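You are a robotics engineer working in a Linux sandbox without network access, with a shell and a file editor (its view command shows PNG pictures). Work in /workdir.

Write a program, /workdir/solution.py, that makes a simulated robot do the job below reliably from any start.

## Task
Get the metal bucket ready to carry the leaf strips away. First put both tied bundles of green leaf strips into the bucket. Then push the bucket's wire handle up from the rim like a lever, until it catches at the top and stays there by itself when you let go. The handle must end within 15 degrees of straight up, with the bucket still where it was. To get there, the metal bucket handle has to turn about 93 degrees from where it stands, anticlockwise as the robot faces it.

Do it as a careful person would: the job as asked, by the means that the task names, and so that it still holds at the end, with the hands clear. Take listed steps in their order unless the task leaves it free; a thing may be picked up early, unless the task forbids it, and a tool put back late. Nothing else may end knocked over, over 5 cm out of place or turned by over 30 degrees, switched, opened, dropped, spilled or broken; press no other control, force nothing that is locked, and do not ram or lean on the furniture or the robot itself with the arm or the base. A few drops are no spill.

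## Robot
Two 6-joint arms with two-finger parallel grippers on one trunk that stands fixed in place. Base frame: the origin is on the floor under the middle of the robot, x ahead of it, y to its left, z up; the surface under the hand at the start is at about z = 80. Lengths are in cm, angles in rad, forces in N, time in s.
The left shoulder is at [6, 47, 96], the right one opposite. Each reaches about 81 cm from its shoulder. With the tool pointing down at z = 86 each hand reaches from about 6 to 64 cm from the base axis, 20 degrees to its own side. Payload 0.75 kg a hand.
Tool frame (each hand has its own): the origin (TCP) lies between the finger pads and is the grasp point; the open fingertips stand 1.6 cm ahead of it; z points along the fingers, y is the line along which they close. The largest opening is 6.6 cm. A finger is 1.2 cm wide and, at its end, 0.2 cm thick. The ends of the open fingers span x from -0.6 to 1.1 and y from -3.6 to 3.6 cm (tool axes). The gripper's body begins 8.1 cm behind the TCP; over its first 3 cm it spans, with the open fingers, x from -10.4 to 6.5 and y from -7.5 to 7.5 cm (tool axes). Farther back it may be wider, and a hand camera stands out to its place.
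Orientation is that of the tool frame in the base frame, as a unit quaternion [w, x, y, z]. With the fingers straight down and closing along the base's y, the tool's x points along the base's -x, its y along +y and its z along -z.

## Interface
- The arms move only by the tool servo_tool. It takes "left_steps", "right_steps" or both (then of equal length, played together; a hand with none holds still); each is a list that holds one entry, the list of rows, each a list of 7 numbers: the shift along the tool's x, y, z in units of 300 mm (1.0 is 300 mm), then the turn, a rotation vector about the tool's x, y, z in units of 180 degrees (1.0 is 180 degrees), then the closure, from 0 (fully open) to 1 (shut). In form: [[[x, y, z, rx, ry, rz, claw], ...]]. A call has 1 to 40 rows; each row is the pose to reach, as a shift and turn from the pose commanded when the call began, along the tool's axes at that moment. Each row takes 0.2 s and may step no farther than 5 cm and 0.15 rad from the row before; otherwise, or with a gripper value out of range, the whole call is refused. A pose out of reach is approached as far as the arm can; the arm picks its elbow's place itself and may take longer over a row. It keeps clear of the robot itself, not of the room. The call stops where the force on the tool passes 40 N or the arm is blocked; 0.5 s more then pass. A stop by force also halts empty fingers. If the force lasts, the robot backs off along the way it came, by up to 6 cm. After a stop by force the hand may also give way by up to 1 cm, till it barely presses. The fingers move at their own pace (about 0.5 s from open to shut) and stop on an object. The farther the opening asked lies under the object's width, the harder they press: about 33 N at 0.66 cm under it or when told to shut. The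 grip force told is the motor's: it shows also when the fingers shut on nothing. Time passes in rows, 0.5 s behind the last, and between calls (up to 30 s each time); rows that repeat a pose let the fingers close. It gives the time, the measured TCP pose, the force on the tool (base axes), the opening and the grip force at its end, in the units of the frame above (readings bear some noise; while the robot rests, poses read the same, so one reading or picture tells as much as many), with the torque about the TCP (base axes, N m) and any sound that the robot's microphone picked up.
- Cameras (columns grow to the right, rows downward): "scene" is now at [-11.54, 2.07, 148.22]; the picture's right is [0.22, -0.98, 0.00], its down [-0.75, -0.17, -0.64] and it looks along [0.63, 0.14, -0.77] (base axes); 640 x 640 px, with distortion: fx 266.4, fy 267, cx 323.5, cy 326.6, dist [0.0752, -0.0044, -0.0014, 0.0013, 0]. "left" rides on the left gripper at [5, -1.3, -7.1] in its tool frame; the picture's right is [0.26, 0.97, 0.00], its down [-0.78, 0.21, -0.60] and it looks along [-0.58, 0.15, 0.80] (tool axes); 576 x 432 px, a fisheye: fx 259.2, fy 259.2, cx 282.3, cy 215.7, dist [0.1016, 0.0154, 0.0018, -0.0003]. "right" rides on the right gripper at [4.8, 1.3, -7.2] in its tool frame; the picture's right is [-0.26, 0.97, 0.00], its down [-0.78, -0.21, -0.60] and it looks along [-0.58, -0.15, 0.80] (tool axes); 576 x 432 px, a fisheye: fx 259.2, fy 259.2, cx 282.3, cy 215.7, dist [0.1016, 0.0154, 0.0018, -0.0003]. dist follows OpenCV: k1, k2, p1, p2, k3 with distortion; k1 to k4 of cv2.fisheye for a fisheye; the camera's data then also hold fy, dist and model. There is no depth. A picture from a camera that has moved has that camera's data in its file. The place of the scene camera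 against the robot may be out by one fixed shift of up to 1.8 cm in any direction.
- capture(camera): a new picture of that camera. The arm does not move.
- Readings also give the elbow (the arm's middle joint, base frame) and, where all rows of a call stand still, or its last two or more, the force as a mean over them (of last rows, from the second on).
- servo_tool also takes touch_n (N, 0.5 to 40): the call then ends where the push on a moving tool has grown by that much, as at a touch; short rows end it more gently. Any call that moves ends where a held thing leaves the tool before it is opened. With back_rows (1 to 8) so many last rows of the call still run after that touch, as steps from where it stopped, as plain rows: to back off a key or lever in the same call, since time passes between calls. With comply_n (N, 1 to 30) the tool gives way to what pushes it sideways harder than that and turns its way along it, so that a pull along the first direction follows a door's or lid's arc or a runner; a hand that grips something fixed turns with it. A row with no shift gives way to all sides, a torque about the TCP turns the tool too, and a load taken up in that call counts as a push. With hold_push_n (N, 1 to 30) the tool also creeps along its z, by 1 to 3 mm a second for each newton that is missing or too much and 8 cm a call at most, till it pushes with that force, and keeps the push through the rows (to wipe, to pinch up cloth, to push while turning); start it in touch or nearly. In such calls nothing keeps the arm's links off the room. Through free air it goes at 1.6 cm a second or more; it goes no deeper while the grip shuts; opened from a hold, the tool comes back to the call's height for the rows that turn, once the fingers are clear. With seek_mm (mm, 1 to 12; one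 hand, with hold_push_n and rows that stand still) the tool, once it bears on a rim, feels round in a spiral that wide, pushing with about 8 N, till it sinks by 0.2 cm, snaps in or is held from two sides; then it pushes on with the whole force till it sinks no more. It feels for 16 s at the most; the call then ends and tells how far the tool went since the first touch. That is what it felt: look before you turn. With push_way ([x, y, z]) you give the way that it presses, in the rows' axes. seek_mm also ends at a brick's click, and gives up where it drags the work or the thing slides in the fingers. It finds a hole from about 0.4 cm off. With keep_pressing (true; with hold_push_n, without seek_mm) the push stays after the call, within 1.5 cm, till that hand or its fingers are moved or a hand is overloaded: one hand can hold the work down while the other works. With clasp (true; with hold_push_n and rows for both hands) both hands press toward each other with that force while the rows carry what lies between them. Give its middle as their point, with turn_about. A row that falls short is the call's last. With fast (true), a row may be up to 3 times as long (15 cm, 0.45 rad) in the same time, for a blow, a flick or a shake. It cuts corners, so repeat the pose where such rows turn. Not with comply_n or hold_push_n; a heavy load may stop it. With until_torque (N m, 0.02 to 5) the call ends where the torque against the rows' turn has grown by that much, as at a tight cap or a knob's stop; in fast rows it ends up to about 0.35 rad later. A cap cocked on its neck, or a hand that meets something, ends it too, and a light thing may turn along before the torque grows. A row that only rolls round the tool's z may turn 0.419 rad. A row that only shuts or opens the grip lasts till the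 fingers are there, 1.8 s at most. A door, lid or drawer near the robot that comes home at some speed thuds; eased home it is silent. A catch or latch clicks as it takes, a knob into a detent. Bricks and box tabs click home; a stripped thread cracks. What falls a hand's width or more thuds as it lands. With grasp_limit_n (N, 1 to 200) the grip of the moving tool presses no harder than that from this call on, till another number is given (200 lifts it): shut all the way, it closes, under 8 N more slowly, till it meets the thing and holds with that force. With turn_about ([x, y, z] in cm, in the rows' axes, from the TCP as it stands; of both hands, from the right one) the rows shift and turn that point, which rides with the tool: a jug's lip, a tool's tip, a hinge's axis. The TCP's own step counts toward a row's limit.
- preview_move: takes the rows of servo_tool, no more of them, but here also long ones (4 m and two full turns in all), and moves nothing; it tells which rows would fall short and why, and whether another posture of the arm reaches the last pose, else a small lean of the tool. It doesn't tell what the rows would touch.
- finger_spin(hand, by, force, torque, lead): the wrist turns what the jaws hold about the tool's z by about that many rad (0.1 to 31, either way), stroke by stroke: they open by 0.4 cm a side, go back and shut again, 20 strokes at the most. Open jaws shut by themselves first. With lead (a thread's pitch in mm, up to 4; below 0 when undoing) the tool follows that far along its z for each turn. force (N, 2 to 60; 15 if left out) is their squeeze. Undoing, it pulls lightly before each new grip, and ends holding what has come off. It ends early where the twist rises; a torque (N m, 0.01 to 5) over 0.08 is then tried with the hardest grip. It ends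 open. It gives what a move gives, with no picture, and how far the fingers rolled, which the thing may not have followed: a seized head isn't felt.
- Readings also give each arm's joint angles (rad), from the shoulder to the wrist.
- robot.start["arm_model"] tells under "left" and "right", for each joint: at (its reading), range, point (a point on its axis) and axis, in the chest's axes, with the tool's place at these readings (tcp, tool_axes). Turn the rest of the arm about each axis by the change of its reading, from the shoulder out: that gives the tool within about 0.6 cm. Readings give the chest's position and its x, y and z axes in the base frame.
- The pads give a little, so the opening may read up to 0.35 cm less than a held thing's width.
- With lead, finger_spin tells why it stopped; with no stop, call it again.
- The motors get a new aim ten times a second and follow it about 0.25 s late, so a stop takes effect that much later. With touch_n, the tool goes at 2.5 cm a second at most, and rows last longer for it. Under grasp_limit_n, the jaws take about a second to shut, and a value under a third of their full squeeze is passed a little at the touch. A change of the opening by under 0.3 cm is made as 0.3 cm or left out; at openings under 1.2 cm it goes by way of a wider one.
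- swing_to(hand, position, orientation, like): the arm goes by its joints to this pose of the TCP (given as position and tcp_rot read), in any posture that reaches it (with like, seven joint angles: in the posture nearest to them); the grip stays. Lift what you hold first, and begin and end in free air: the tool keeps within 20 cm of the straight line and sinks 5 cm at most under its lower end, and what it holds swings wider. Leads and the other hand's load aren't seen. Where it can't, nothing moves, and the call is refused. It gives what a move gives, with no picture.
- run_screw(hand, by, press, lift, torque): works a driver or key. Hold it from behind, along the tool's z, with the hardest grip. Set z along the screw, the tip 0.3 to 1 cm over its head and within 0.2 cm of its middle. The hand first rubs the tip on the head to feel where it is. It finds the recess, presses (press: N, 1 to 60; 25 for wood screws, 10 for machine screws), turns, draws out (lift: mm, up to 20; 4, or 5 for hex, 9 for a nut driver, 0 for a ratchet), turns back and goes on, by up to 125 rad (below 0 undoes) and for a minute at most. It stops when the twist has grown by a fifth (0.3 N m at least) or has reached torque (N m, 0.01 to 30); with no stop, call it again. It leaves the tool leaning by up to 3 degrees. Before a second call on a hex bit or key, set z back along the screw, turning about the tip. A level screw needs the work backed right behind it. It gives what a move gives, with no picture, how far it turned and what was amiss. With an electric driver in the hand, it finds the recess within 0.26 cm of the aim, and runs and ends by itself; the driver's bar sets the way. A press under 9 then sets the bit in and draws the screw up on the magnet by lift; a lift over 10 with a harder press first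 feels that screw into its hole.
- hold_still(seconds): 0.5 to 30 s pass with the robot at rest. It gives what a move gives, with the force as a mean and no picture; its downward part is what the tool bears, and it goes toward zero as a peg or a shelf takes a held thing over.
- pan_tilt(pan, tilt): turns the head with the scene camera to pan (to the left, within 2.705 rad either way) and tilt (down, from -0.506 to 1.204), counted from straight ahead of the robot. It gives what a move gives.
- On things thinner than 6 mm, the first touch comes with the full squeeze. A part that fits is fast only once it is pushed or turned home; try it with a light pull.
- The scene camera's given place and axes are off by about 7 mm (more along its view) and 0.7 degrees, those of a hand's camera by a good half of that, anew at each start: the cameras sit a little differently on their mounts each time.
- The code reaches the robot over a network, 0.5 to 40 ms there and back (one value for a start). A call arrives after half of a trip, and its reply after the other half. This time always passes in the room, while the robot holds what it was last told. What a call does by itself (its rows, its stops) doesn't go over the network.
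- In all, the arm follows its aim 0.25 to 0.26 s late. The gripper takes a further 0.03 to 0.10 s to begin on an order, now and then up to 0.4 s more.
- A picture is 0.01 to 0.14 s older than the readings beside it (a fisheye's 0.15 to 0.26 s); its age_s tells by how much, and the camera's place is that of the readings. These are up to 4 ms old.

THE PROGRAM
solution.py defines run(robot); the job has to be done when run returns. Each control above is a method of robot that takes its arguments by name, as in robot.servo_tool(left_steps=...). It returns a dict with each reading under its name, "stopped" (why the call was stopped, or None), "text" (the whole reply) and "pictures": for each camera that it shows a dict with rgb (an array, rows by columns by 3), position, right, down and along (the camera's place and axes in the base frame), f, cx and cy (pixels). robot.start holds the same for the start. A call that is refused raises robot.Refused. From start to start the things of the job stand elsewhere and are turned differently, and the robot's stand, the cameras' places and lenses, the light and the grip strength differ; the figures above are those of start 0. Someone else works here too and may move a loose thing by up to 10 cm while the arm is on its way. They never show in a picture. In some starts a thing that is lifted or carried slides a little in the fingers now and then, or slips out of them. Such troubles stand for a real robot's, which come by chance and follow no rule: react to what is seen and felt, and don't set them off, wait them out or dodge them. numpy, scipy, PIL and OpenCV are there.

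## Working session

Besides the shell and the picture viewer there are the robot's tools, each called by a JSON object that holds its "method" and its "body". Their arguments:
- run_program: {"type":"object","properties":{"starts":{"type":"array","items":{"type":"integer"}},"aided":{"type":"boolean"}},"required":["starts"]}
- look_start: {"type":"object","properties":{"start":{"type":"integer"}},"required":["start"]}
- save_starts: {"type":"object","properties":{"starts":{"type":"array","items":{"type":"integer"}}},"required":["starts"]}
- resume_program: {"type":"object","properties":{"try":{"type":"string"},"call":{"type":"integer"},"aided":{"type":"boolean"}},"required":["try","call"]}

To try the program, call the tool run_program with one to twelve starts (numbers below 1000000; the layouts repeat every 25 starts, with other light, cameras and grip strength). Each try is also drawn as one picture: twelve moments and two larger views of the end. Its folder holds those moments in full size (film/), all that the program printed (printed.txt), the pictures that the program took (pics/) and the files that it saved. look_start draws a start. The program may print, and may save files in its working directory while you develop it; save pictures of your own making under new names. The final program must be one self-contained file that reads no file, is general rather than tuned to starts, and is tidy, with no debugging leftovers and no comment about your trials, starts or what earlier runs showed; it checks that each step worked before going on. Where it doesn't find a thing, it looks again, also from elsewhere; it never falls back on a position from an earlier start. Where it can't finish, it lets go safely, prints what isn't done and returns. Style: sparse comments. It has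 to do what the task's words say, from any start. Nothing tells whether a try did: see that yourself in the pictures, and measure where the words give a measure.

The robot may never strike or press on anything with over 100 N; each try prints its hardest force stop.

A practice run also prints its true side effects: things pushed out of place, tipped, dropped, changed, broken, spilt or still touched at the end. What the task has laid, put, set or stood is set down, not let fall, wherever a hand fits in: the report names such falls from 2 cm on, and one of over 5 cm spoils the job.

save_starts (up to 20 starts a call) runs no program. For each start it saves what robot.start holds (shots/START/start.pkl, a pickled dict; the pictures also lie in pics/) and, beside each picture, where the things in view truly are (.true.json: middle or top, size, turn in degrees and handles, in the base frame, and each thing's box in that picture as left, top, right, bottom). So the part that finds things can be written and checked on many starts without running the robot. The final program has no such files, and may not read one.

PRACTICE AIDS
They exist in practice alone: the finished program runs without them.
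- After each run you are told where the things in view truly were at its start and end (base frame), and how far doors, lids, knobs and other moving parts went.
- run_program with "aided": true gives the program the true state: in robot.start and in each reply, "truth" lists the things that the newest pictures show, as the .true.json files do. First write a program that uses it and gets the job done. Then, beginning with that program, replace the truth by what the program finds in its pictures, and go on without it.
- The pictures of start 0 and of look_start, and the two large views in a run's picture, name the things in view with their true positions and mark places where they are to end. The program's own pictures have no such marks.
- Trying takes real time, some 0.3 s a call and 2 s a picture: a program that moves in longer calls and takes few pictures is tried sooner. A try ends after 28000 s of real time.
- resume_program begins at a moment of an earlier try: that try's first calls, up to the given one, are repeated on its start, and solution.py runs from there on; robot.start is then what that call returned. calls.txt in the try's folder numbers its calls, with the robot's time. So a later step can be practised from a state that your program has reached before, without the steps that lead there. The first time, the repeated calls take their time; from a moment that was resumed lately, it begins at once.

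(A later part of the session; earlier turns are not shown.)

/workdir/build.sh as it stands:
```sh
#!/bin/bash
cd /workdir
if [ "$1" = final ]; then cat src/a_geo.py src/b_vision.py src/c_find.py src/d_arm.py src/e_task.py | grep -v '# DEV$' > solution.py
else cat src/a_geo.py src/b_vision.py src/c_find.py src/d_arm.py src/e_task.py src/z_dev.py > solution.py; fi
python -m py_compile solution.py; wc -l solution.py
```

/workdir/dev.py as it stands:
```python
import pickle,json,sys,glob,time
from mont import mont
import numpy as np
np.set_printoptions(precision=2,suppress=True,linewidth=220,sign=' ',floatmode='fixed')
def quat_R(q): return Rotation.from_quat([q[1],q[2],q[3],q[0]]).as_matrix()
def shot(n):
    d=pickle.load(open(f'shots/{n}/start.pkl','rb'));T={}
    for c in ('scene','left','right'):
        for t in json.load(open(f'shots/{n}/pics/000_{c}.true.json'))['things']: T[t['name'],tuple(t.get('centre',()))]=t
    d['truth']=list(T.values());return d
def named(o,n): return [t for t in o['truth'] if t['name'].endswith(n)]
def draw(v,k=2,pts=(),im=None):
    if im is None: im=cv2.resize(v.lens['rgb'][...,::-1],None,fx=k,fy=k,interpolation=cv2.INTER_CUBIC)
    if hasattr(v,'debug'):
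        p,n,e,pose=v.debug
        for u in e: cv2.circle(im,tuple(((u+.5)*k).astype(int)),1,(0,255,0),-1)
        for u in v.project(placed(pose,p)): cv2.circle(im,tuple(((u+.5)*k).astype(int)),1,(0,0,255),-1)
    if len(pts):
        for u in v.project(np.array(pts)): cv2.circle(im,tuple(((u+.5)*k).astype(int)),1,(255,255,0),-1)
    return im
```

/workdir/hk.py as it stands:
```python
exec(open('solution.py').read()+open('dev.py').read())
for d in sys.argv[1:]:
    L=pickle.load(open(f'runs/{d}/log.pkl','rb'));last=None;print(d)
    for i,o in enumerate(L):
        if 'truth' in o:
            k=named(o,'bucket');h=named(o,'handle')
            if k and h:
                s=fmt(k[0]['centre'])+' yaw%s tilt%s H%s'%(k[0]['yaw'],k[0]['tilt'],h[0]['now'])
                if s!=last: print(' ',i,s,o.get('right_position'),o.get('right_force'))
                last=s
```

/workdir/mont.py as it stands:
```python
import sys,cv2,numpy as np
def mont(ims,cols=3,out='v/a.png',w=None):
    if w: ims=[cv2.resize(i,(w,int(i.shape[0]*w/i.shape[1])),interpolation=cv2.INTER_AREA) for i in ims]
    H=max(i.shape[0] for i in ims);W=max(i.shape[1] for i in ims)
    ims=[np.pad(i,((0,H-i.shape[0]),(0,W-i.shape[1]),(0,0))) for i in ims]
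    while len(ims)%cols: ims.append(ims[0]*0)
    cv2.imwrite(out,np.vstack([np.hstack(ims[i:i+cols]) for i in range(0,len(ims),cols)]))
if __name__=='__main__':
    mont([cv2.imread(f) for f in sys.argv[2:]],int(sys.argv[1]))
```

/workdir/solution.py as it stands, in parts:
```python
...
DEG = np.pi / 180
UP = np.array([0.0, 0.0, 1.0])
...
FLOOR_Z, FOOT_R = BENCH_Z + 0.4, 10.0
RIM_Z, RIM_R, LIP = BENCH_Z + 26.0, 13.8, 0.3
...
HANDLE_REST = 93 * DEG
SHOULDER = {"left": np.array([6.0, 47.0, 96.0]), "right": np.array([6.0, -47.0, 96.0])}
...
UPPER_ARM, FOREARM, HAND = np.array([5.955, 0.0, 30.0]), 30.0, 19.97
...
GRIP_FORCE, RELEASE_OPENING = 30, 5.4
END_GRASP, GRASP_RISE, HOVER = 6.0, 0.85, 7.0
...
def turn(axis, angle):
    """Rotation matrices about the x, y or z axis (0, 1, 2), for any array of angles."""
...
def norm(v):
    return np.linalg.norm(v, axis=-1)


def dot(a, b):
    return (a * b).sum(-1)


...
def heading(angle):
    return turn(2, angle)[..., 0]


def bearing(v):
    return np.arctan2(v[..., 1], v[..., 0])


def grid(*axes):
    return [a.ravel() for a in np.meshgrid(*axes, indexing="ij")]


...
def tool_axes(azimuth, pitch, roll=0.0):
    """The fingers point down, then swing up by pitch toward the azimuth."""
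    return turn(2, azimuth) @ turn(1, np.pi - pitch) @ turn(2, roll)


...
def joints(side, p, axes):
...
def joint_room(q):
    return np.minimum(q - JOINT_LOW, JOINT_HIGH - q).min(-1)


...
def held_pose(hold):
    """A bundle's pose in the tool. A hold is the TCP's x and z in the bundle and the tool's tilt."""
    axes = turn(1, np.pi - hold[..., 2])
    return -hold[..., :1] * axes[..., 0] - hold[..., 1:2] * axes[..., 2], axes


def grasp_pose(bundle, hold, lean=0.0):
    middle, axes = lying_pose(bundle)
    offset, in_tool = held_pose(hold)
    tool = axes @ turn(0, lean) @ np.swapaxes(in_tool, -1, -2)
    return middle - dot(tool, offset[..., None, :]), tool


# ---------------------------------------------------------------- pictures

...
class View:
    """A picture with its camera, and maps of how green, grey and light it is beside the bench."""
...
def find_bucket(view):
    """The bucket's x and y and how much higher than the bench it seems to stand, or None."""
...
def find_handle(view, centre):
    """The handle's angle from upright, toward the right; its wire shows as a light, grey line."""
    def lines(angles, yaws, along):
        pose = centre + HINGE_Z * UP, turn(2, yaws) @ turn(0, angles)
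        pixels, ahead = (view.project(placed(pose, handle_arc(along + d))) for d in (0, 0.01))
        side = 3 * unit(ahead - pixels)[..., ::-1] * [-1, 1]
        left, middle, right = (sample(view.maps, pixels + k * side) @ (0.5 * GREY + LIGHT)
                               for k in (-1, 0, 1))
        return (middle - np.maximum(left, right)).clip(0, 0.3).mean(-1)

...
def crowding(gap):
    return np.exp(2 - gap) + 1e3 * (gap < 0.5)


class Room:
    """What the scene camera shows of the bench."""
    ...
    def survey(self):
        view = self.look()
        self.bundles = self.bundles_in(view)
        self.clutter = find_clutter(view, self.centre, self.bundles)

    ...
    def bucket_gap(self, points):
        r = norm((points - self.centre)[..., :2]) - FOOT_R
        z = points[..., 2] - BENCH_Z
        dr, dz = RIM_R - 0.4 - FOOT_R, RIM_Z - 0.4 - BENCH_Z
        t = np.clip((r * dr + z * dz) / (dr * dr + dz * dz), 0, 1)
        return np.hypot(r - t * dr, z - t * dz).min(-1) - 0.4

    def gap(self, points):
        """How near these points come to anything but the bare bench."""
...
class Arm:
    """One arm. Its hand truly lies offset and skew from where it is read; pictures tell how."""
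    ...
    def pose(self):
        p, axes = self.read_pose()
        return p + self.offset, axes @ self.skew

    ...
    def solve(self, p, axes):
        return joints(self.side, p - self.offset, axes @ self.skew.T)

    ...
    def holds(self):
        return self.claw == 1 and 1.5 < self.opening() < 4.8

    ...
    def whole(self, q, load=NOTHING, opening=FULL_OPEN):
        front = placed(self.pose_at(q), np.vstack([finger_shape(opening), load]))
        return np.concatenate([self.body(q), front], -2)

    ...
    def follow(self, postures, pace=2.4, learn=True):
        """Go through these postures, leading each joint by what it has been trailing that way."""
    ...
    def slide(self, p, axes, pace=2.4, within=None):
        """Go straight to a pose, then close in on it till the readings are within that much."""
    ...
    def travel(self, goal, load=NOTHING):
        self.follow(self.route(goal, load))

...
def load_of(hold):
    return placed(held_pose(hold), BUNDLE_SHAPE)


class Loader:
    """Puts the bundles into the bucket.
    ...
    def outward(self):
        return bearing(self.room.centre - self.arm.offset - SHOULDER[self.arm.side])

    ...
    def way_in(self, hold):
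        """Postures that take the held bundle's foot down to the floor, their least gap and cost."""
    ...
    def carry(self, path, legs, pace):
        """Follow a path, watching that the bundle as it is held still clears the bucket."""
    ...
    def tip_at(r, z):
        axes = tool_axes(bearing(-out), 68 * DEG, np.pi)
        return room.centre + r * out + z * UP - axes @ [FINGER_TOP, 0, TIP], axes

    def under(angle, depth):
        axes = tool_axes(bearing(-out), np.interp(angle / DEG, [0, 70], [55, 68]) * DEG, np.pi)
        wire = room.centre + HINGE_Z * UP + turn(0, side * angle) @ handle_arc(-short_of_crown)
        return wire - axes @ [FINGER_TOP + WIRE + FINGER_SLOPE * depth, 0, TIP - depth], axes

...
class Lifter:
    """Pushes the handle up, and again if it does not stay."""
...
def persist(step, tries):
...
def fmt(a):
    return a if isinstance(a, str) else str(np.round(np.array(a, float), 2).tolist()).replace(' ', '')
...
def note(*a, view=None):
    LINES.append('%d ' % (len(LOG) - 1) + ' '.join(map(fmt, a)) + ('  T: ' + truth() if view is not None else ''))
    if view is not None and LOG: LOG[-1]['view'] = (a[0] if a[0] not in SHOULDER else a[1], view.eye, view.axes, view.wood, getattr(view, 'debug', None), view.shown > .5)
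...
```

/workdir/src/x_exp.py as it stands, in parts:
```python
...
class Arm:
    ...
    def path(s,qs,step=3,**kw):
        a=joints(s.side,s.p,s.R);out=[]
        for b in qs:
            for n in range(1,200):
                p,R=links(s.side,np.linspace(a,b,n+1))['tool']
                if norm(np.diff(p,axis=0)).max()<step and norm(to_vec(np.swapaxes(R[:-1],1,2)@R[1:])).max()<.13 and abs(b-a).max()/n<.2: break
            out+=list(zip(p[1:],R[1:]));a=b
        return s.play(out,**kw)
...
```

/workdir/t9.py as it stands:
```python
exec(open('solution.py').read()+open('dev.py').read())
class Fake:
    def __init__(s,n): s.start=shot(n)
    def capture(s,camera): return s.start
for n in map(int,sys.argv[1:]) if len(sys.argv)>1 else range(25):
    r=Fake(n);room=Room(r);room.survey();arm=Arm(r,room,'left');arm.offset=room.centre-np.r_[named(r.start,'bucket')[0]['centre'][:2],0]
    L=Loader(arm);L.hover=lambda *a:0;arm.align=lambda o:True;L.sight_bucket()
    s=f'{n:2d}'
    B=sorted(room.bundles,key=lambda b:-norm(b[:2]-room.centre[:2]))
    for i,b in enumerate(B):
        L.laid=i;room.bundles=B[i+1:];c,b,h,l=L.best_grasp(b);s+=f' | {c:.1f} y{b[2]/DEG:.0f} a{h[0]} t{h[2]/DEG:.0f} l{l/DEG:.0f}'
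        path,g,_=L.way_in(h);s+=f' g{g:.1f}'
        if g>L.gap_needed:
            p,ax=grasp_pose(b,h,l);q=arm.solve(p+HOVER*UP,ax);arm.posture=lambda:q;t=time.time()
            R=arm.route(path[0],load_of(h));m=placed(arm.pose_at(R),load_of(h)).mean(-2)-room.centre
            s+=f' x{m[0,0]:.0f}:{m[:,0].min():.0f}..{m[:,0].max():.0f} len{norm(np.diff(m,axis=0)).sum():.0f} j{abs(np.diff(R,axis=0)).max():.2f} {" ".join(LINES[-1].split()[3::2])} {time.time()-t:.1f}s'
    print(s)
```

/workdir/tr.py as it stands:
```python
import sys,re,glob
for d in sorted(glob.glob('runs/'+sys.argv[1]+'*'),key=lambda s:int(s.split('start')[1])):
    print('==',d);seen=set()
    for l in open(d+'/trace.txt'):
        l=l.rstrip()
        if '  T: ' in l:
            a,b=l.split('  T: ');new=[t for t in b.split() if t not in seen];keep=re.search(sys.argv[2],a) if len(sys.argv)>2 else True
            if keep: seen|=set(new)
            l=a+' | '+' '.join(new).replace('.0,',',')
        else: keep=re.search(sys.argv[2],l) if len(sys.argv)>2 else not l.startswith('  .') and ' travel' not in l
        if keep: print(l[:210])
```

View /workdir/v/a.png

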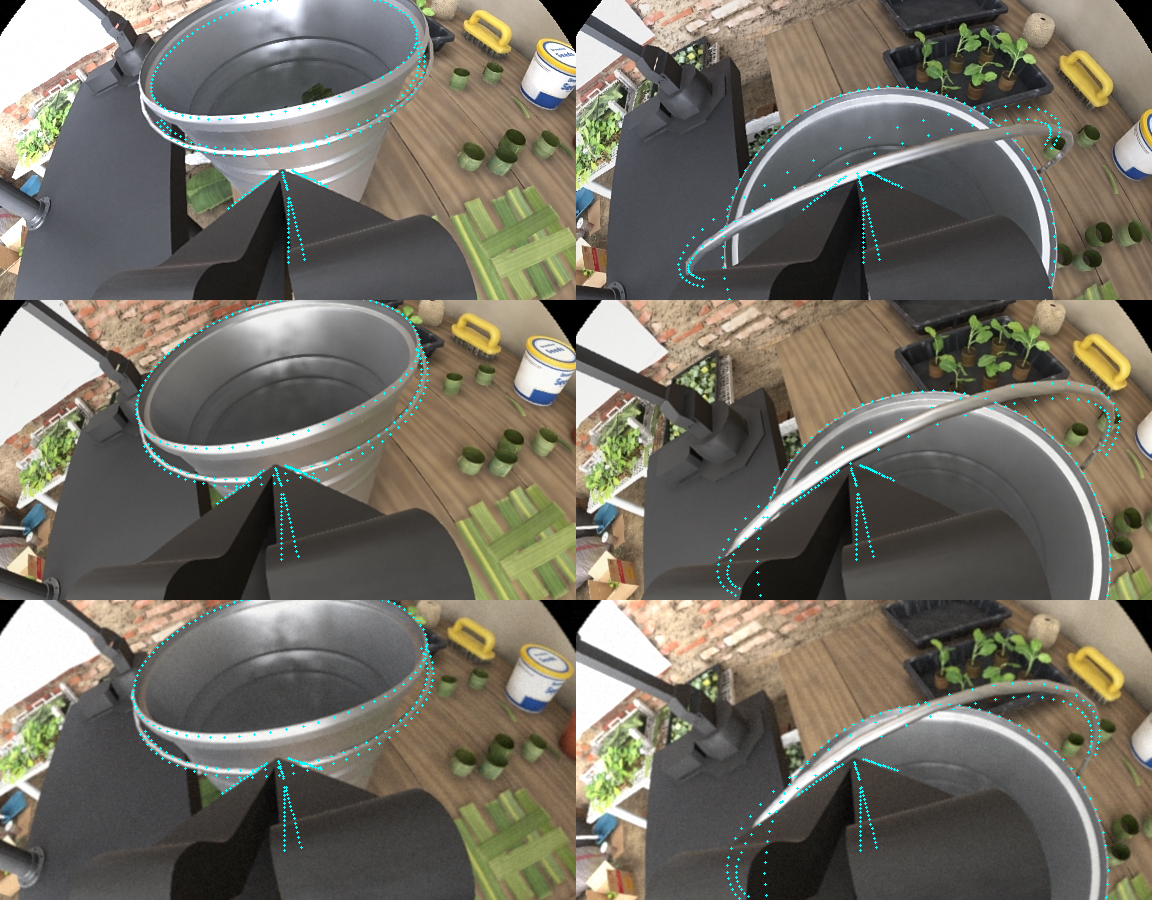

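```bash
cd /workdir && cat > t12.py <<'E'
exec(open('solution.py').read()+open('dev.py').read())
L=pickle.load(open('runs/009_start14/log.pkl','rb'))
for i in (46,49,51,53,55,56,66,75): print(i,L[i].get('left_joint angles'),joints('left',np.array(L[i]['left_position']),quat_R(L[i]['left_tcp_rot']))[1:3],L[i]['left_force'])
class Fake:
    def __init__(s,n): s.start=shot(n)
    def capture(s,camera): return s.start
for n in (14,4):
  r=Fake(n);room=Room(r);room.survey();arm=Arm(r,room,'left');arm.offset=room.centre-np.r_[named(r.start,'bucket')[0]['centre'][:2],0]
  Ld=Loader(arm);az=Ld.outward()
  for tilt in (25,35,45,55,70):
    load=load_of(np.array([6.6,.85,tilt*DEG]));s=f'{n} t{tilt}'
    for lean,roll in ((0,0),(7,0),(17,0),(0,25),(7,20),(7,-20),(-7,-20)):
        out,side,pitch=grid(np.arange(-3,6,.5),np.arange(-3,3.1,.5),np.arange(10,60,2.5)*DEG)
        axes=turn(2,az)@turn(0,lean*DEG)@tool_axes(0.,pitch,roll*DEG);drop=(axes[:,2]@load.T).min(1)
        q=arm.solve(room.centre+np.c_[out,side,FLOOR_Z-drop]@turn(2,-az),axes)
        g=np.where(joint_room(q)>0,room.bucket_gap(arm.whole(q,load,RELEASE_OPENING)),0);k=g.argmax()
        inc=np.degrees(np.arccos(abs((axes@held_pose(np.array([6.6,.85,tilt*DEG]))[1])[:,2,0])));k2=(g*(inc>17)).argmax()
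        s+=f' | l{lean}r{roll} g{g[k]:.1f} p{pitch[k]/DEG:.0f} s{side[k]} i{inc[k]:.0f} ({g[k2]:.1f})'
    print(s)
E
python t12.py
```

```text
46 [1.035, 0.476, 0.0, 0.723, 0.0, 0.681, -0.08] [ 0.48  0.72] [-12.5, 20.0, -12.1]
49 [1.037, 0.574, 0.0, 0.7, -0.04, 0.871, -0.049] [ 0.58  0.70] [-13.2, 22.6, -11.8]
51 [1.04, 0.756, 0.0, 0.6, -0.059, 0.873, -0.024] [ 0.76  0.60] [-15.9, 26.0, -9.9]
53 [1.044, 0.89, 0.0, 0.511, -0.066, 0.934, -0.01] [ 0.89  0.52] [-12.0, 22.0, -5.3]
55 [1.045, 1.009, 0.0, 0.241, -0.075, 1.225, -0.024] [ 1.00  0.26] [0.1, 0.2, 2.5]
56 [1.045, 0.997, 0.0, 0.272, -0.075, 1.218, -0.024] [ 0.98  0.30] [0.3, 0.6, 2.8]
66 [1.044, 0.894, 0.0, 0.543, -0.072, 0.925, -0.003] [ 0.89  0.54] [-15.8, 28.1, -6.4]
75 [1.045, 0.899, 0.0, 0.649, -0.087, 0.859, 0.012] [ 0.90  0.65] [0.8, -1.4, 13.3]
14 t25 | l0r0 g1.3 p32 s0.0 i32 (1.3) | l7r0 g1.1 p42 s2.0 i24 (1.1) | l17r0 g0.5 p50 s2.0 i23 (0.5) | l0r25 g1.1 p42 s0.0 i30 (1.1) | l7r20 g0.7 p40 s1.0 i34 (0.7) | l7r-20 g1.1 p38 s2.0 i28 (1.1) | l-7r-20 g0.7 p40 s-1.0 i34 (0.7)
14 t35 | l0r0 g1.6 p35 s0.0 i20 (1.6) | l7r0 g1.4 p35 s2.0 i21 (1.4) | l17r0 g0.7 p40 s3.0 i23 (0.7) | l0r25 g1.4 p35 s0.5 i26 (1.4) | l7r20 g0.9 p42 s1.0 i26 (0.9) | l7r-20 g1.3 p35 s1.0 i20 (1.3) | l-7r-20 g0.9 p42 s-1.0 i26 (0.9)
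14 t45 | l0r0 g1.6 p35 s0.0 i10 (0.3) | l7r0 g1.6 p35 s1.5 i12 (0.3) | l17r0 g0.8 p32 s2.5 i21 (0.8) | l0r25 g1.5 p35 s0.5 i19 (1.5) | l7r20 g1.4 p35 s1.5 i23 (1.4) | l7r-20 g1.3 p35 s0.5 i11 (0.0) | l-7r-20 g1.4 p35 s-1.5 i23 (1.4)
14 t55 | l0r0 g1.6 p35 s0.0 i0 (0.1) | l7r0 g1.5 p35 s1.5 i7 (0.0) | l17r0 g0.8 p32 s2.5 i17 (0.8) | l0r25 g1.5 p35 s0.5 i14 (0.8) | l7r20 g1.4 p35 s1.5 i18 (1.4) | l7r-20 g1.3 p35 s1.0 i5 (0.0) | l-7r-20 g1.4 p35 s-1.5 i18 (1.4)
14 t70 | l0r0 g1.5 p35 s0.0 i15 (1.1) | l7r0 g1.2 p35 s1.5 i17 (0.6) | l17r0 g0.6 p30 s2.0 i20 (0.6) | l0r25 g1.4 p35 s0.5 i19 (1.4) | l7r20 g1.2 p32 s2.0 i19 (1.2) | l7r-20 g1.1 p35 s1.0 i16 (0.7) | l-7r-20 g1.2 p32 s-2.0 i19 (1.2)
4 t25 | l0r0 g2.9 p30 s0.0 i35 (2.9) | l7r0 g2.5 p32 s1.0 i33 (2.5) | l17r0 g1.5 p32 s0.5 i36 (1.5) | l0r25 g2.5 p35 s-0.5 i35 (2.5) | l7r20 g1.9 p35 s-1.0 i38 (1.9) | l7r-20 g2.5 p30 s0.5 i35 (2.5) | l-7r-20 g1.9 p35 s1.0 i38 (1.9)
4 t35 | l0r0 g3.6 p32 s0.0 i22 (3.6) | l7r0 g3.2 p30 s1.0 i26 (3.2) | l17r0 g2.0 p30 s1.0 i30 (2.0) | l0r25 g3.1 p32 s-0.5 i28 (3.1) | l7r20 g2.5 p35 s0.0 i29 (2.5) | l7r-20 g3.2 p28 s0.5 i27 (3.2) | l-7r-20 g2.6 p32 s0.5 i31 (2.6)
4 t45 | l0r0 g3.8 p30 s0.0 i15 (3.7) | l7r0 g3.5 p30 s1.0 i17 (3.5) | l17r0 g2.4 p28 s1.0 i24 (2.4) | l0r25 g3.4 p30 s0.0 i21 (3.4) | l7r20 g2.8 p30 s0.0 i25 (2.8) | l7r-20 g3.5 p28 s0.5 i17 (3.2) | l-7r-20 g2.8 p30 s0.0 i25 (2.8)
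4 t55 | l0r0 g3.8 p30 s0.0 i5 (2.4) | l7r0 g3.6 p28 s1.0 i10 (2.4) | l17r0 g2.4 p28 s1.0 i19 (2.4) | l0r25 g3.4 p28 s0.5 i15 (2.7) | l7r20 g2.7 p28 s0.0 i19 (2.7) | l7r-20 g3.6 p28 s0.5 i7 (1.6) | l-7r-20 g2.7 p28 s0.0 i19 (2.7)
4 t70 | l0r0 g3.4 p25 s0.0 i5 (1.1) | l7r0 g3.1 p25 s1.0 i9 (0.6) | l17r0 g2.0 p20 s1.5 i17 (2.0) | l0r25 g3.0 p25 s0.5 i11 (1.4) | l7r20 g2.6 p22 s1.5 i14 (1.7) | l7r-20 g3.2 p25 s0.5 i6 (0.7) | l-7r-20 g2.6 p22 s-1.5 i14 (1.7)
```

```bash
cd /workdir && cat > ed.py <<'E'
class F:
    def __init__(s,n): s.p='/workdir/src/'+n+'.py';s.s=open(s.p).read()
    def rep(s,a,b):
        assert s.s.count(a)==1,(s.s.count(a),a);s.s=s.s.replace(a,b);s.save()
    def between(s,a,b,new):
        i=s.s.index(a);j=s.s.index(b,i) if b else len(s.s);s.s=s.s[:i]+new+s.s[j:];s.save()
    def save(s): open(s.p,'w').write(s.s)
E
python - <<'E'
from ed import F
g=F('a_geo')
g.rep('''    cos = np.clip((norm(wrist) ** 2 - upper ** 2 - FOREARM ** 2) / (2 * upper * FOREARM), -1, 1)
    bend = np.arccos(cos)
''','''    cos = (norm(wrist) ** 2 - upper ** 2 - FOREARM ** 2) / (2 * upper * FOREARM)
    bend = np.arccos(np.clip(cos, -1, 0.986))
''')
g.rep('''def grasp_pose(bundle, hold, lean=0.0):
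''','''def grasp_pose(bundle, hold, lean=0.0):
    """A hand that leans sideways stays higher, as one of its fingers dips."""
''')
g.rep("return middle - dot(tool, offset[..., None, :]), tool","return middle - dot(tool, offset[..., None, :]) + 2.5 * abs(tool[..., 1]) * UP, tool")
d=F('d_arm')
d.rep('''        if learn:
''','''        if learn and not self.presses():
''')
d.rep("if (abs(self.pose()[0] - p) < within).all():","if (abs(self.pose()[0] - p) < within).all() or self.presses():")
d.rep('''    def body(self, q):''','''    def presses(self):
        return self.reading[self.side + "_force"][2] > 18

    def body(self, q):''')
e=F('e_task')
e.between("        # Leaning about the gripper's body","        within = norm(",'''        # Rolled one way and then the other, the hand sets the two feet apart.
        roll = 26 * DEG * (-1) ** self.laid
        axes = tool_axes(azimuth, pitch, roll)
        drop = (axes[:, 2] @ load.T).min(1)
        level = self.room.centre + np.outer(out, heading(azimuth)) - np.outer(drop, UP)
''')
e.rep("        total -= 0.06 * drop\n",'''        on_end = abs(axes[:, 2] @ held_pose(hold)[1][:, 0]) > np.cos(18 * DEG)
        total += on_end - 0.06 * drop
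''')
e.rep("8 * np.square(leans)","20 * np.square(leans)")
e.rep("np.arange(-20, 21, 5) * DEG)\n        headed","np.arange(-10, 11, 5) * DEG)\n        headed")
e.rep("within=0.3 + 0.1 * rise)","within=0.4 + 0.05 * rise)")
e.rep("self.carry(path[1:-2], 3, 1.6)","self.carry(path[1:-1], 3, 1.6)")
e.rep('''    def tip_at(r, z):
        axes = tool_axes(bearing(-out), 68 * DEG, np.pi)''','''    def tip_at(r, z, pitch=68 * DEG):
        axes = tool_axes(bearing(-out), pitch, np.pi)''')
e.rep("np.interp(angle / DEG, [0, 70], [55, 68])","np.interp(angle / DEG, [0, 50], [55, 72])")
e.rep('''    for r, z in ((RIM_R + 6, RIM_Z + 4), (RIM_R + 8, RIM_Z + 8)):
        arm.travel(arm.solve(*tip_at(r, z)))''','''    for r, z in ((RIM_R + 6, RIM_Z + 3), (RIM_R + 8, RIM_Z + 6)):
        arm.travel(arm.solve(*tip_at(r, z, 80 * DEG)))''')
e.between("            start = 62 * DEG\n","        note(\"top\"",'''            start, depth = 70 * DEG, 0.8
        else:
            start, depth = start + 10 * DEG, 2.0
            p, axes = under(start, depth)
            arm.travel(arm.solve(p - 5 * axes[:, 2], axes))
            arm.slide(p, axes, pace=1.0)
        # Fingers that slide on under the wire while it is still low would drag the bucket along.
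        angles, depths = np.linspace(start, goal, 11), depth + (2.0 - depth) * np.linspace(0, 1, 11) ** 1.5
        poses = list(map(under, angles, depths))
        arm.follow([arm.solve(*pose) for pose in poses[:4]], pace=0.8)  # DEV
        arm.follow([arm.solve(*pose) for pose in poses[4:7]], pace=0.8)  # DEV
        poses = poses[7:]  # DEV
        arm.follow([arm.solve(*pose) for pose in poses[:-1]], pace=0.8)
        arm.slide(*poses[-1], pace=0.4, within=[1.0, 0.3, 0.3])
''')
E
./build.sh; python t9.py | sed 's/ x-*[0-9]*:[^|]*//g' | paste - - | cut -c1-200
cat > src/h_only.py <<'E'

def _run(robot):
    room = Room(robot); room.survey()
    arms = {side: Arm(robot, room, side) for side in SHOULDER}
    print(persist(Lifter(room, arms).step, 4))
E
cat src/h_only.py >> solution.py
```

```text
1167 solution.py
 0 | 0.5 y52 a6.0 t35 l0 g3.1| 2.6 y172 a6.0 t25 l0 g2.7	 1 | 2.8 y165 a0.0 t15 l5 g0.6 | 3.4 y7 a3.0 t15 l0 g1.5
 2 | 2.5 y210 a6.0 t25 l-5 g2.7| 3.6 y7 a6.0 t15 l5 g2.1	 3 | 0.5 y105 a6.0 t35 l0 g3.1| 4.4 y262 a6.0 t-15 l5 g0.2
 4 | 0.3 y210 a6.0 t35 l0 g3.0| 0.2 y172 a6.0 t35 l0 g3.0	 5 | 1.1 y232 a6.0 t35 l5 g3.1| 0.6 y188 a6.0 t40 l0 g3.4
 6 | 1.8 y210 a6.0 t25 l-5 g2.7| 0.5 y112 a6.0 t35 l0 g3.1	 7 | 0.5 y82 a6.0 t35 l0 g3.1| 0.7 y128 a6.0 t35 l5 g3.1
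 8 | 0.5 y105 a6.0 t35 l0 g3.1| 0.6 y180 a6.0 t40 l0 g3.4	 9 | 0.8 y-38 a6.0 t35 l5 g3.1| 3.4 y142 a3.0 t15 l-10 g0.9
10 | 0.5 y90 a6.0 t35 l0 g3.1| 1.4 y180 a6.0 t30 l5 g2.9	11 | 0.5 y90 a6.0 t35 l0 g3.1| 0.7 y45 a6.0 t35 l0 g3.1
12 | 2.0 y165 a6.0 t25 l-10 g2.4| 0.7 y188 a6.0 t30 l0 g2.8	13 | 0.5 y90 a6.0 t35 l0 g3.1| 2.6 y172 a6.0 t25 l0 g2.7
14 | 2.1 y180 a6.0 t25 l-5 g1.0| 0.9 y188 a6.6 t35 l0 g1.4	15 | 1.9 y188 a6.0 t25 l-5 g2.7| 3.5 y15 a6.0 t15 l-5 g2.0
16 | 1.5 y15 a6.0 t30 l-5 g2.9| 3.3 y22 a3.0 t15 l-5 g2.2	17 | 0.5 y112 a6.0 t35 l0 g3.1| 3.1 y30 a0.0 t15 l-5 g1.4
18 | 0.5 y120 a6.0 t35 l0 g3.1| 0.8 y165 a6.0 t40 l-5 g3.4	19 | 0.5 y128 a6.0 t35 l0 g3.1| 0.6 y98 a6.0 t35 l0 g3.1
20 | 1.0 y-38 a6.0 t30 l0 g2.9| 2.5 y180 a0.0 t15 l0 g0.4	21 | 0.5 y128 a6.0 t35 l0 g3.1| 1.9 y210 a6.0 t35 l10 g3.1
22 | 0.5 y-75 a6.0 t35 l0 g3.1| 3.8 y90 a6.0 t35 l-10 g3.1	23 | 0.5 y68 a6.0 t35 l0 g3.1| 2.6 y188 a6.0 t25 l0 g2.7
24 | 0.5 y75 a6.0 t35 l0 g3.1| 1.3 y172 a6.0 t30 l-5 g2.9	
```

{"method": "run_program", "body": {"starts": [14,4,7,9,12,20], "aided": true}}

```text
start 14: the program ran to its end; ended at 37 s after 21 calls; force stops 0; side effects: none; picture: runs/010_start14/film.png
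truly, at the start (base frame, cm): fresh strip bundle middle [38.8, 31.1, 81.3], turned 174.0 degrees; metal bucket middle [41.0, -12.0, 93.0], turned 0.0 degrees; fresh strip bundle middle [42.9, 12.6, 81.3], turned -174.0 degrees; metal bucket handle middle [41.0, -21.3, 103.5], turned to 93.0 degrees (shut 93.0, open -93.0); part of a fresh leaf strip middle [57.2, -42.3, 80.4], turned to -3.8 degrees (shut 0.0, open 45.0)
truly, at the end (base frame, cm): fresh strip bundle middle [38.8, 31.1, 81.3], turned 174.0 degrees; metal bucket middle [41.0, -12.0, 93.0], turned 0.0 degrees; fresh strip bundle middle [42.9, 12.6, 81.3], turned -174.0 degrees; metal bucket handle middle [41.0, -12.2, 113.3], turned to 1.2 degrees (shut 93.0, open -93.0); part of a fresh leaf strip middle [57.2, -42.3, 80.4], turned to -3.8 degrees (shut 0.0, open 45.0)
truly, parts that move: metal bucket handle turns from 93 (shut) to -93 (open) degrees: 93 at the start, 1.2 to 93 on the way, 1.2 at the end; part of a fresh leaf strip turns from 0 (shut) to 45 (open) degrees: -3.8 at the start, -3.8 to -3.8 on the way, -3.8 at the end; part of a fresh leaf strip turns from 0 (shut) to 45 (open) degrees: 0 at the start, 0 to 0 on the way, 0 at the end; part of a fresh leaf strip turns from 0 (shut) to 45 (open) degrees: 0 at the start, 0 to 0 on the way, 0 at the end; part of a fresh leaf strip turns from 0 (shut) to 45 (open) degrees: 0 at the start, 0 to 0 on the way, 0 at the end; part of a fresh leaf strip turns from 0 (shut) to 45 (open) degrees: -3.2 at the start, -3.2 to -3.2 on the way, -3.2 at the end; part of a fresh leaf strip turns from 0 (shut) to 45 (open) degrees: -3.8 at the start, -3.8 to -3.8 on the way, -3.8 at the end; part of a fresh leaf strip turns from 0 (shut) to 45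 (open) degrees: -3.8 at the start, -3.8 to -3.8 on the way, -3.8 at the end
True

start 4: the program ran to its end; ended at 37 s after 20 calls; force stops 0; side effects: none; picture: runs/010_start4/film.png
truly, at the start (base frame, cm): fresh strip bundle middle [44.3, 35.5, 81.3], turned 28.0 degrees; metal bucket middle [41.0, -7.0, 93.0], turned 0.0 degrees; fresh strip bundle middle [44.3, 19.7, 81.3], turned 170.0 degrees; metal bucket handle middle [41.0, -16.3, 103.5], turned to 93.0 degrees (shut 93.0, open -93.0)
truly, at the end (base frame, cm): fresh strip bundle middle [44.3, 35.5, 81.3], turned 28.0 degrees; metal bucket middle [41.0, -7.0, 93.0], turned 0.0 degrees; fresh strip bundle middle [44.3, 19.7, 81.3], turned 170.0 degrees; metal bucket handle middle [41.0, -7.5, 113.3], turned to 3.1 degrees (shut 93.0, open -93.0)
truly, parts that move: metal bucket handle turns from 93 (shut) to -93 (open) degrees: 93 at the start, 3.1 to 93 on the way, 3.1 at the end; part of a fresh leaf strip turns from 0 (shut) to 45 (open) degrees: 0 at the start, 0 to 0 on the way, 0 at the end; part of a fresh leaf strip turns from 0 (shut) to 45 (open) degrees: 0 at the start, 0 to 0 on the way, 0 at the end; part of a fresh leaf strip turns from 0 (shut) to 45 (open) degrees: 0 at the start, 0 to 0 on the way, 0 at the end; part of a fresh leaf strip turns from 0 (shut) to 45 (open) degrees: -3.2 at the start, -3.2 to -3.2 on the way, -3.2 at the end; part of a fresh leaf strip turns from 0 (shut) to 45 (open) degrees: -3.8 at the start, -3.8 to -3.8 on the way, -3.8 at the end; part of a fresh leaf strip turns from 0 (shut) to 45 (open) degrees: -3.8 at the start, -3.8 to -3.8 on the way, -3.8 at the end; part of a fresh leaf strip turns from 0 (shut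) to 45 (open) degrees: -0 at the start, -0 to -0 on the way, -0 at the end
True

start 7: the program ran to its end; ended at 37 s after 20 calls; force stops 0; side effects: none; picture: runs/010_start7/film.png
truly, at the start (base frame, cm): fresh strip bundle middle [34.8, 45.1, 81.3], turned 80.0 degrees; metal bucket middle [36.0, 3.0, 93.0], turned 0.0 degrees; fresh strip bundle middle [38.3, 25.7, 81.3], turned 128.0 degrees; metal bucket handle middle [36.0, -6.3, 103.5], turned to 93.0 degrees (shut 93.0, open -93.0); leaf trimming middle [54.0, -43.5, 80.2], turned 25.0 degrees; cabbage seedling middle [58.8, 42.8, 86.5], turned 0.0 degrees
truly, at the end (base frame, cm): fresh strip bundle middle [34.8, 45.1, 81.3], turned 80.0 degrees; metal bucket middle [36.1, 3.2, 93.0], turned 0.0 degrees; fresh strip bundle middle [38.3, 25.7, 81.3], turned 128.0 degrees; metal bucket handle middle [36.1, 3.9, 113.3], turned to -4.4 degrees (shut 93.0, open -93.0); leaf trimming middle [54.0, -43.5, 80.2], turned 25.0 degrees; cabbage seedling middle [58.8, 42.8, 86.5], turned 0.0 degrees
truly, parts that move: metal bucket handle turns from 93 (shut) to -93 (open) degrees: 93 at the start, -4.4 to 93 on the way, -4.4 at the end; part of a fresh leaf strip turns from 0 (shut) to 45 (open) degrees: -0 at the start, -0 to -0 on the way, -0 at the end; part of a fresh leaf strip turns from 0 (shut) to 45 (open) degrees: -0 at the start, -0 to -0 on the way, -0 at the end; part of a fresh leaf strip turns from 0 (shut) to 45 (open) degrees: 3.2 at the start, 3.2 to 3.2 on the way, 3.2 at the end; part of a fresh leaf strip turns from 0 (shut) to 45 (open) degrees: 0 at the start, 0 to 0 on the way, 0 at the end; part of a fresh leaf strip turns from 0 (shut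) to 45 (open) degrees: 3.7 at the start, 3.7 to 3.7 on the way, 3.7 at the end; part of a fresh leaf strip turns from 0 (shut) to 45 (open) degrees: 3.8 at the start, 3.8 to 3.8 on the way, 3.8 at the end; part of a fresh leaf strip turns from 0 (shut) to 45 (open) degrees: 0 at the start, 0 to 0 on the way, 0 at the end
True

start 9: the program ran to its end; ended at 40 s after 23 calls; force stops 0; side effects: none; picture: runs/010_start9/film.png
truly, at the start (base frame, cm): fresh strip bundle middle [34.9, 40.3, 81.3], turned -36.0 degrees; metal bucket middle [41.0, -2.0, 93.0], turned 0.0 degrees; fresh strip bundle middle [39.4, 20.6, 81.3], turned -37.0 degrees; metal bucket handle middle [41.0, -11.3, 103.5], turned to 93.0 degrees (shut 93.0, open -93.0)
truly, at the end (base frame, cm): fresh strip bundle middle [34.9, 40.3, 81.3], turned -36.0 degrees; metal bucket middle [41.1, -1.7, 93.0], turned 0.0 degrees; fresh strip bundle middle [39.4, 20.6, 81.3], turned -37.0 degrees; metal bucket handle middle [41.1, -2.0, 113.3], turned to 1.8 degrees (shut 93.0, open -93.0)
truly, parts that move: metal bucket handle turns from 93 (shut) to -93 (open) degrees: 93 at the start, 1.8 to 93 on the way, 1.8 at the end; part of a fresh leaf strip turns from 0 (shut) to 45 (open) degrees: 0 at the start, 0 to 0 on the way, 0 at the end; part of a fresh leaf strip turns from 0 (shut) to 45 (open) degrees: 0 at the start, 0 to 0 on the way, 0 at the end; part of a fresh leaf strip turns from 0 (shut) to 45 (open) degrees: 0 at the start, 0 to 0 on the way, 0 at the end; part of a fresh leaf strip turns from 0 (shut) to 45 (open) degrees: -3.2 at the start, -3.2 to -3.2 on the way, -3.2 at the end; part of a fresh leaf strip turns from 0 (shut) to 45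 (open) degrees: -3.8 at the start, -3.8 to -3.8 on the way, -3.8 at the end; part of a fresh leaf strip turns from 0 (shut) to 45 (open) degrees: -3.8 at the start, -3.8 to -3.8 on the way, -3.8 at the end; part of a fresh leaf strip turns from 0 (shut) to 45 (open) degrees: -0 at the start, -0 to -0 on the way, -0 at the end
True

start 12: the program ran to its end; ended at 40 s after 23 calls; force stops 0; side effects: none; picture: runs/010_start12/film.png
truly, at the start (base frame, cm): fresh strip bundle middle [47.2, 33.3, 81.3], turned -16.0 degrees; metal bucket middle [46.0, -2.0, 93.0], turned 0.0 degrees; fresh strip bundle middle [41.7, 23.0, 81.3], turned -170.0 degrees; metal bucket handle middle [46.0, -11.3, 103.5], turned to 93.0 degrees (shut 93.0, open -93.0)
truly, at the end (base frame, cm): fresh strip bundle middle [47.2, 33.3, 81.3], turned -16.0 degrees; metal bucket middle [46.0, -1.8, 93.0], turned 0.0 degrees; fresh strip bundle middle [41.7, 23.0, 81.3], turned -170.0 degrees; metal bucket handle middle [46.0, -1.6, 113.3], turned to -1.1 degrees (shut 93.0, open -93.0)
truly, parts that move: metal bucket handle turns from 93 (shut) to -93 (open) degrees: 93 at the start, -1.1 to 93 on the way, -1.1 at the end; part of a fresh leaf strip turns from 0 (shut) to 45 (open) degrees: -0 at the start, -0 to -0 on the way, -0 at the end; part of a fresh leaf strip turns from 0 (shut) to 45 (open) degrees: -0 at the start, -0 to -0 on the way, -0 at the end; part of a fresh leaf strip turns from 0 (shut) to 45 (open) degrees: 0 at the start, 0 to 0 on the way, 0 at the end; part of a fresh leaf strip turns from 0 (shut) to 45 (open) degrees: 0 at the start, 0 to 0 on the way, 0 at the end; part of a fresh leaf strip turns from 0 (shut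) to 45 (open) degrees: 0 at the start, 0 to 0 on the way, 0 at the end; part of a fresh leaf strip turns from 0 (shut) to 45 (open) degrees: -3.2 at the start, -3.2 to -3.2 on the way, -3.2 at the end; part of a fresh leaf strip turns from 0 (shut) to 45 (open) degrees: -3.8 at the start, -3.8 to -3.8 on the way, -3.8 at the end
True

start 20: the program ran to its end; ended at 37 s after 21 calls; force stops 0; side effects: none; picture: runs/010_start20/film.png
truly, at the start (base frame, cm): fresh strip bundle middle [36.5, 43.3, 81.3], turned 140.0 degrees; metal bucket middle [41.0, -2.0, 93.0], turned 0.0 degrees; fresh strip bundle middle [37.7, 23.8, 81.3], turned 177.0 degrees; metal bucket handle middle [41.0, -11.3, 103.5], turned to 93.0 degrees (shut 93.0, open -93.0)
truly, at the end (base frame, cm): fresh strip bundle middle [36.5, 43.3, 81.3], turned 140.0 degrees; metal bucket middle [41.0, -1.5, 93.0], turned 0.0 degrees; fresh strip bundle middle [37.7, 23.8, 81.3], turned 177.0 degrees; metal bucket handle middle [41.0, -1.8, 113.3], turned to 1.8 degrees (shut 93.0, open -93.0)
truly, parts that move: metal bucket handle turns from 93 (shut) to -93 (open) degrees: 93 at the start, 1.8 to 93 on the way, 1.8 at the end; part of a fresh leaf strip turns from 0 (shut) to 45 (open) degrees: 0 at the start, 0 to 0 on the way, 0 at the end; part of a fresh leaf strip turns from 0 (shut) to 45 (open) degrees: 0 at the start, 0 to 0 on the way, 0 at the end; part of a fresh leaf strip turns from 0 (shut) to 45 (open) degrees: -0 at the start, -0 to -0 on the way, -0 at the end; part of a fresh leaf strip turns from 0 (shut) to 45 (open) degrees: 0 at the start, 0 to 0 on the way, 0 at the end; part of a fresh leaf strip turns from 0 (shut) to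 45 (open) degrees: -3.2 at the start, -3.2 to -3.2 on the way, -3.2 at the end; part of a fresh leaf strip turns from 0 (shut) to 45 (open) degrees: -3.8 at the start, -3.8 to -3.8 on the way, -3.8 at the end; part of a fresh leaf strip turns from 0 (shut) to 45 (open) degrees: -3.8 at the start, -3.8 to -3.8 on the way, -3.8 at the end
True
```

```bash
cd /workdir
python tr.py 010 'align|tip|handle' | grep -v == | sed 's/ b\[[^ ]*//g' | cut -c1-110 | paste - - - - | sed 's/right align//; s/K\[[^ ]* //g' | cut -c1-220
cat > t13.py <<'E'
exec(open('solution.py').read()+open('dev.py').read())
ims=[]
for d in sorted(glob.glob('runs/'+sys.argv[1]+'*')):
    L=pickle.load(open(d+'/log.pkl','rb'))
    for i,o in enumerate(L):
        if 'view' in o and o['view'][0]==sys.argv[2] and sys.argv[3] in o['pictures']:
            v=View(o['pictures'][sys.argv[3]],(0,0));tag,v.eye,v.axes,w,dbg,sh=o['view']
            if dbg: v.debug=dbg
            im=draw(v,1)[:int(sys.argv[4]),80:500].copy();cv2.putText(im,d[9:]+f' {i}',(5,20),0,.6,(0,255,255),2);ims.append(im)
mont(ims[:12],3)
E
python t13.py 010 align right 250
```

```text
2 handle [0.06,-27.5,17.0,0.17,0.01]	4  [1.0,1.79,-0.19] [-2.0,-3.81,-0.89] 0.85 | H93.0	11 tip | H74.3	20 handle [0.18,3.5,0.0]
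2 handle [0.05,2.5,-1.0,0.2,0.0]	4  [0.53,-0.76,0.29] [1.67,4.72,-0.86] 0.88 | H93.0	11 tip | H72.2	20 handle [0.15,-4.5,1.0]
2 handle [0.06,65.0,20.0,0.21,0.0]	4  [-1.99,0.79,-0.52] [-3.19,-2.49,2.94] 0.86 | H93.0	14 tip | H75.0	23 handle [0.22,3.0,0.0]
2 handle [0.03,4.5,18.0,0.23,0.0]	4  [0.32,1.76,-0.45] [-2.3,-0.35,0.06] 0.85 | H93.0	14 tip | H73.6	23 handle [0.14,-0.5,0.0]
2 handle [0.08,65.0,12.0,0.11,0.0]	4  [-0.7,-0.18,-1.06] [-3.77,-1.36,0.87] 0.75 | H93.0	12 tip | H74.0	21 handle [0.2,1.5,0.0]
2 handle [0.06,65.0,19.0,0.2,0.01]	4  [0.59,-2.57,0.98] [2.57,-0.94,-1.46] 0.86 | H93.0	12 tip | H73.6	21 handle [0.21,2.5,-1.0]
```

View /workdir/v/a.png

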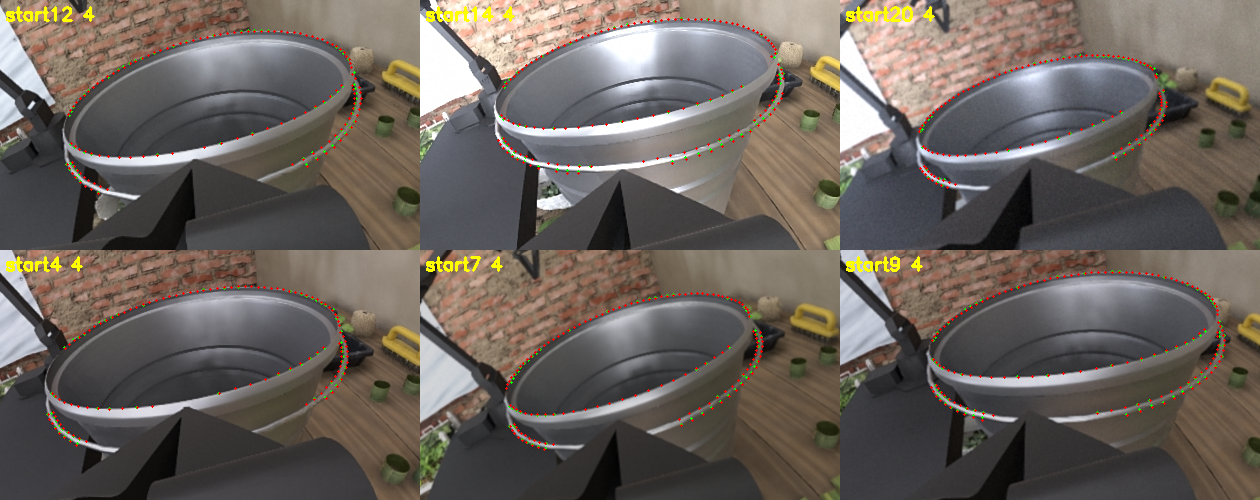

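```bash
cd /workdir && python - <<'E'
from ed import F
e=F('e_task')
e.between("        _, gaps, costs = zip(","        self.end_holds, self.hold_costs",'''        gaps = np.array([self.way_in(hold)[1] for hold in holds])
        costs = crowding(gaps) - crowding(gaps.max()) + 0.8 * (holds[:, 0] - END_GRASP)
''')
e.rep("down to the floor, their least gap and cost.","down to the floor, and their least gap.")
e.rep("return np.array(path[::-1]), min(gaps), total.min()","return np.array(path[::-1]), min(gaps)")
e.rep("path, gap, _ = self.way_in","path, gap = self.way_in")
c=F('c_find')
c.between("    view.info = [raised.max()",None,'''    sides, rests = grid([1, -1], HANDLE_REST + np.arange(-3, 5, 0.5) * DEG)
    lying = lines(sides * rests, 0.0, np.linspace(-80, -10, 30) * DEG)
    view.info = [raised.max(), angles[raised.argmax()] / DEG, yaws[raised.argmax()] / DEG]  # DEV
    view.info += [lying[sides > 0].max(), lying[sides < 0].max()]  # DEV
    if lying.max() > max(0.05, 0.6 * raised.max()):
        return sides[lying.argmax()] * HANDLE_REST
    return angles[raised.argmax()] if raised.max() > 0.085 else None
''')
E
./build.sh; sed -i 's/path,g,_=/path,g=/' t9.py;  python t9.py | sed 's/ x-*[0-9]*:[^|]*//g' | paste - - | cut -c1-200
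cat > t14.py <<'E'
exec(open('solution.py').read()+open('dev.py').read())
def ev(pic,w=None):
    v=View(pic,w);p=find_bucket(v);v.eye-=p[2]*UP;a=find_handle(v,p*[1,1,0]);return v.info+[np.nan if a is None else a/DEG]
A=np.array([ev(shot(n)['pictures']['scene']) for n in range(25)]);print('lying',A.min(0),A.max(0),(A[:,3]/A[:,0]).min())
for d in sorted(glob.glob('runs/*')):
    L=pickle.load(open(d+'/log.pkl','rb'));o=[o for o in L if 'scene' in o.get('pictures',{})][-1]
    if 'truth' in o and abs(named(o,'handle')[0]['now'])<80: print(d[5:],named(o,'handle')[0]['now'],fmt(ev(o['pictures']['scene'])),end='; ')
E
python t14.py
```

```text
1167 solution.py
 0 | 0.2 y52 a6.0 t30 l0 g2.9| 0.9 y172 a6.0 t20 l0 g2.5	 1 | 1.5 y165 a6.0 t20 l10 g2.5| 3.4 y7 a3.0 t15 l0 g1.5
 2 | 0.9 y210 a6.0 t20 l0 g2.5| 1.7 y7 a6.0 t20 l10 g2.5	 3 | 0.2 y105 a6.0 t30 l0 g2.9| 4.4 y262 a6.0 t-15 l5 g0.2
 4 | 0.4 y210 a6.0 t35 l0 g3.0| 0.3 y172 a6.0 t35 l0 g3.0	 5 | 0.5 y232 a6.0 t25 l0 g2.7| 0.5 y188 a6.0 t35 l5 g3.1
 6 | 0.9 y210 a6.0 t20 l5 g2.4| 0.2 y112 a6.0 t30 l0 g2.9	 7 | 0.2 y82 a6.0 t30 l0 g2.9| 0.5 y128 a6.0 t35 l5 g3.1
 8 | 0.2 y105 a6.0 t30 l0 g2.9| 0.5 y180 a6.0 t35 l5 g3.1	 9 | 0.3 y-38 a6.0 t25 l0 g2.7| 0.9 y142 a6.0 t20 l-5 g2.4
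10 | 0.2 y90 a6.0 t30 l0 g2.9| 0.9 y180 a6.0 t30 l5 g2.9	11 | 0.2 y90 a6.0 t30 l0 g2.9| 0.3 y45 a6.0 t30 l0 g2.9
12 | 1.2 y165 a6.0 t20 l-5 g1.9| 0.4 y188 a6.0 t30 l0 g2.8	13 | 0.2 y90 a6.0 t30 l0 g2.9| 0.9 y172 a6.0 t20 l0 g2.4
14 | 1.6 y180 a6.0 t20 l0 g0.9| 0.8 y188 a6.6 t30 l0 g1.3	15 | 0.7 y188 a6.0 t20 l0 g2.4| 1.9 y15 a6.0 t20 l5 g2.4
16 | 0.6 y15 a6.0 t20 l0 g2.5| 2.8 y22 a6.0 t20 l0 g2.5	17 | 0.2 y112 a6.0 t30 l0 g2.9| 3.1 y30 a0.0 t15 l-5 g1.4
18 | 0.2 y120 a6.0 t30 l0 g2.9| 0.6 y165 a6.0 t35 l-5 g3.1	19 | 0.2 y128 a6.0 t30 l0 g2.9| 0.3 y98 a6.0 t30 l0 g2.9
20 | 0.4 y-38 a6.0 t25 l0 g2.7| 0.9 y180 a6.0 t20 l0 g2.4	21 | 0.3 y128 a6.0 t30 l0 g2.9| 1.5 y210 a6.0 t30 l10 g2.9
22 | 0.2 y-75 a6.0 t30 l0 g2.9| 3.4 y90 a6.0 t25 l-5 g2.7	23 | 0.2 y68 a6.0 t30 l0 g2.9| 1.1 y188 a6.0 t20 l5 g2.5
24 | 0.2 y75 a6.0 t30 l0 g2.9| 0.6 y-7 a6.0 t25 l0 g2.7	
lying [  0.03 -27.50 -20.00   0.11   0.00  93.00] [  0.09  65.00  20.00   0.24   0.01  93.00] 1.409786852686231Traceback (most recent call last):
  File "/workdir/t14.py", line 6, in <module>
    L=pickle.load(open(d+'/log.pkl','rb'));o=[o for o in L if 'scene' in o.get('pictures',{})][-1]
                  ~~~~^^^^^^^^^^^^^^^^^^^
FileNotFoundError: [Errno 2] No such file or directory: 'runs/004_start0/log.pkl'
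```

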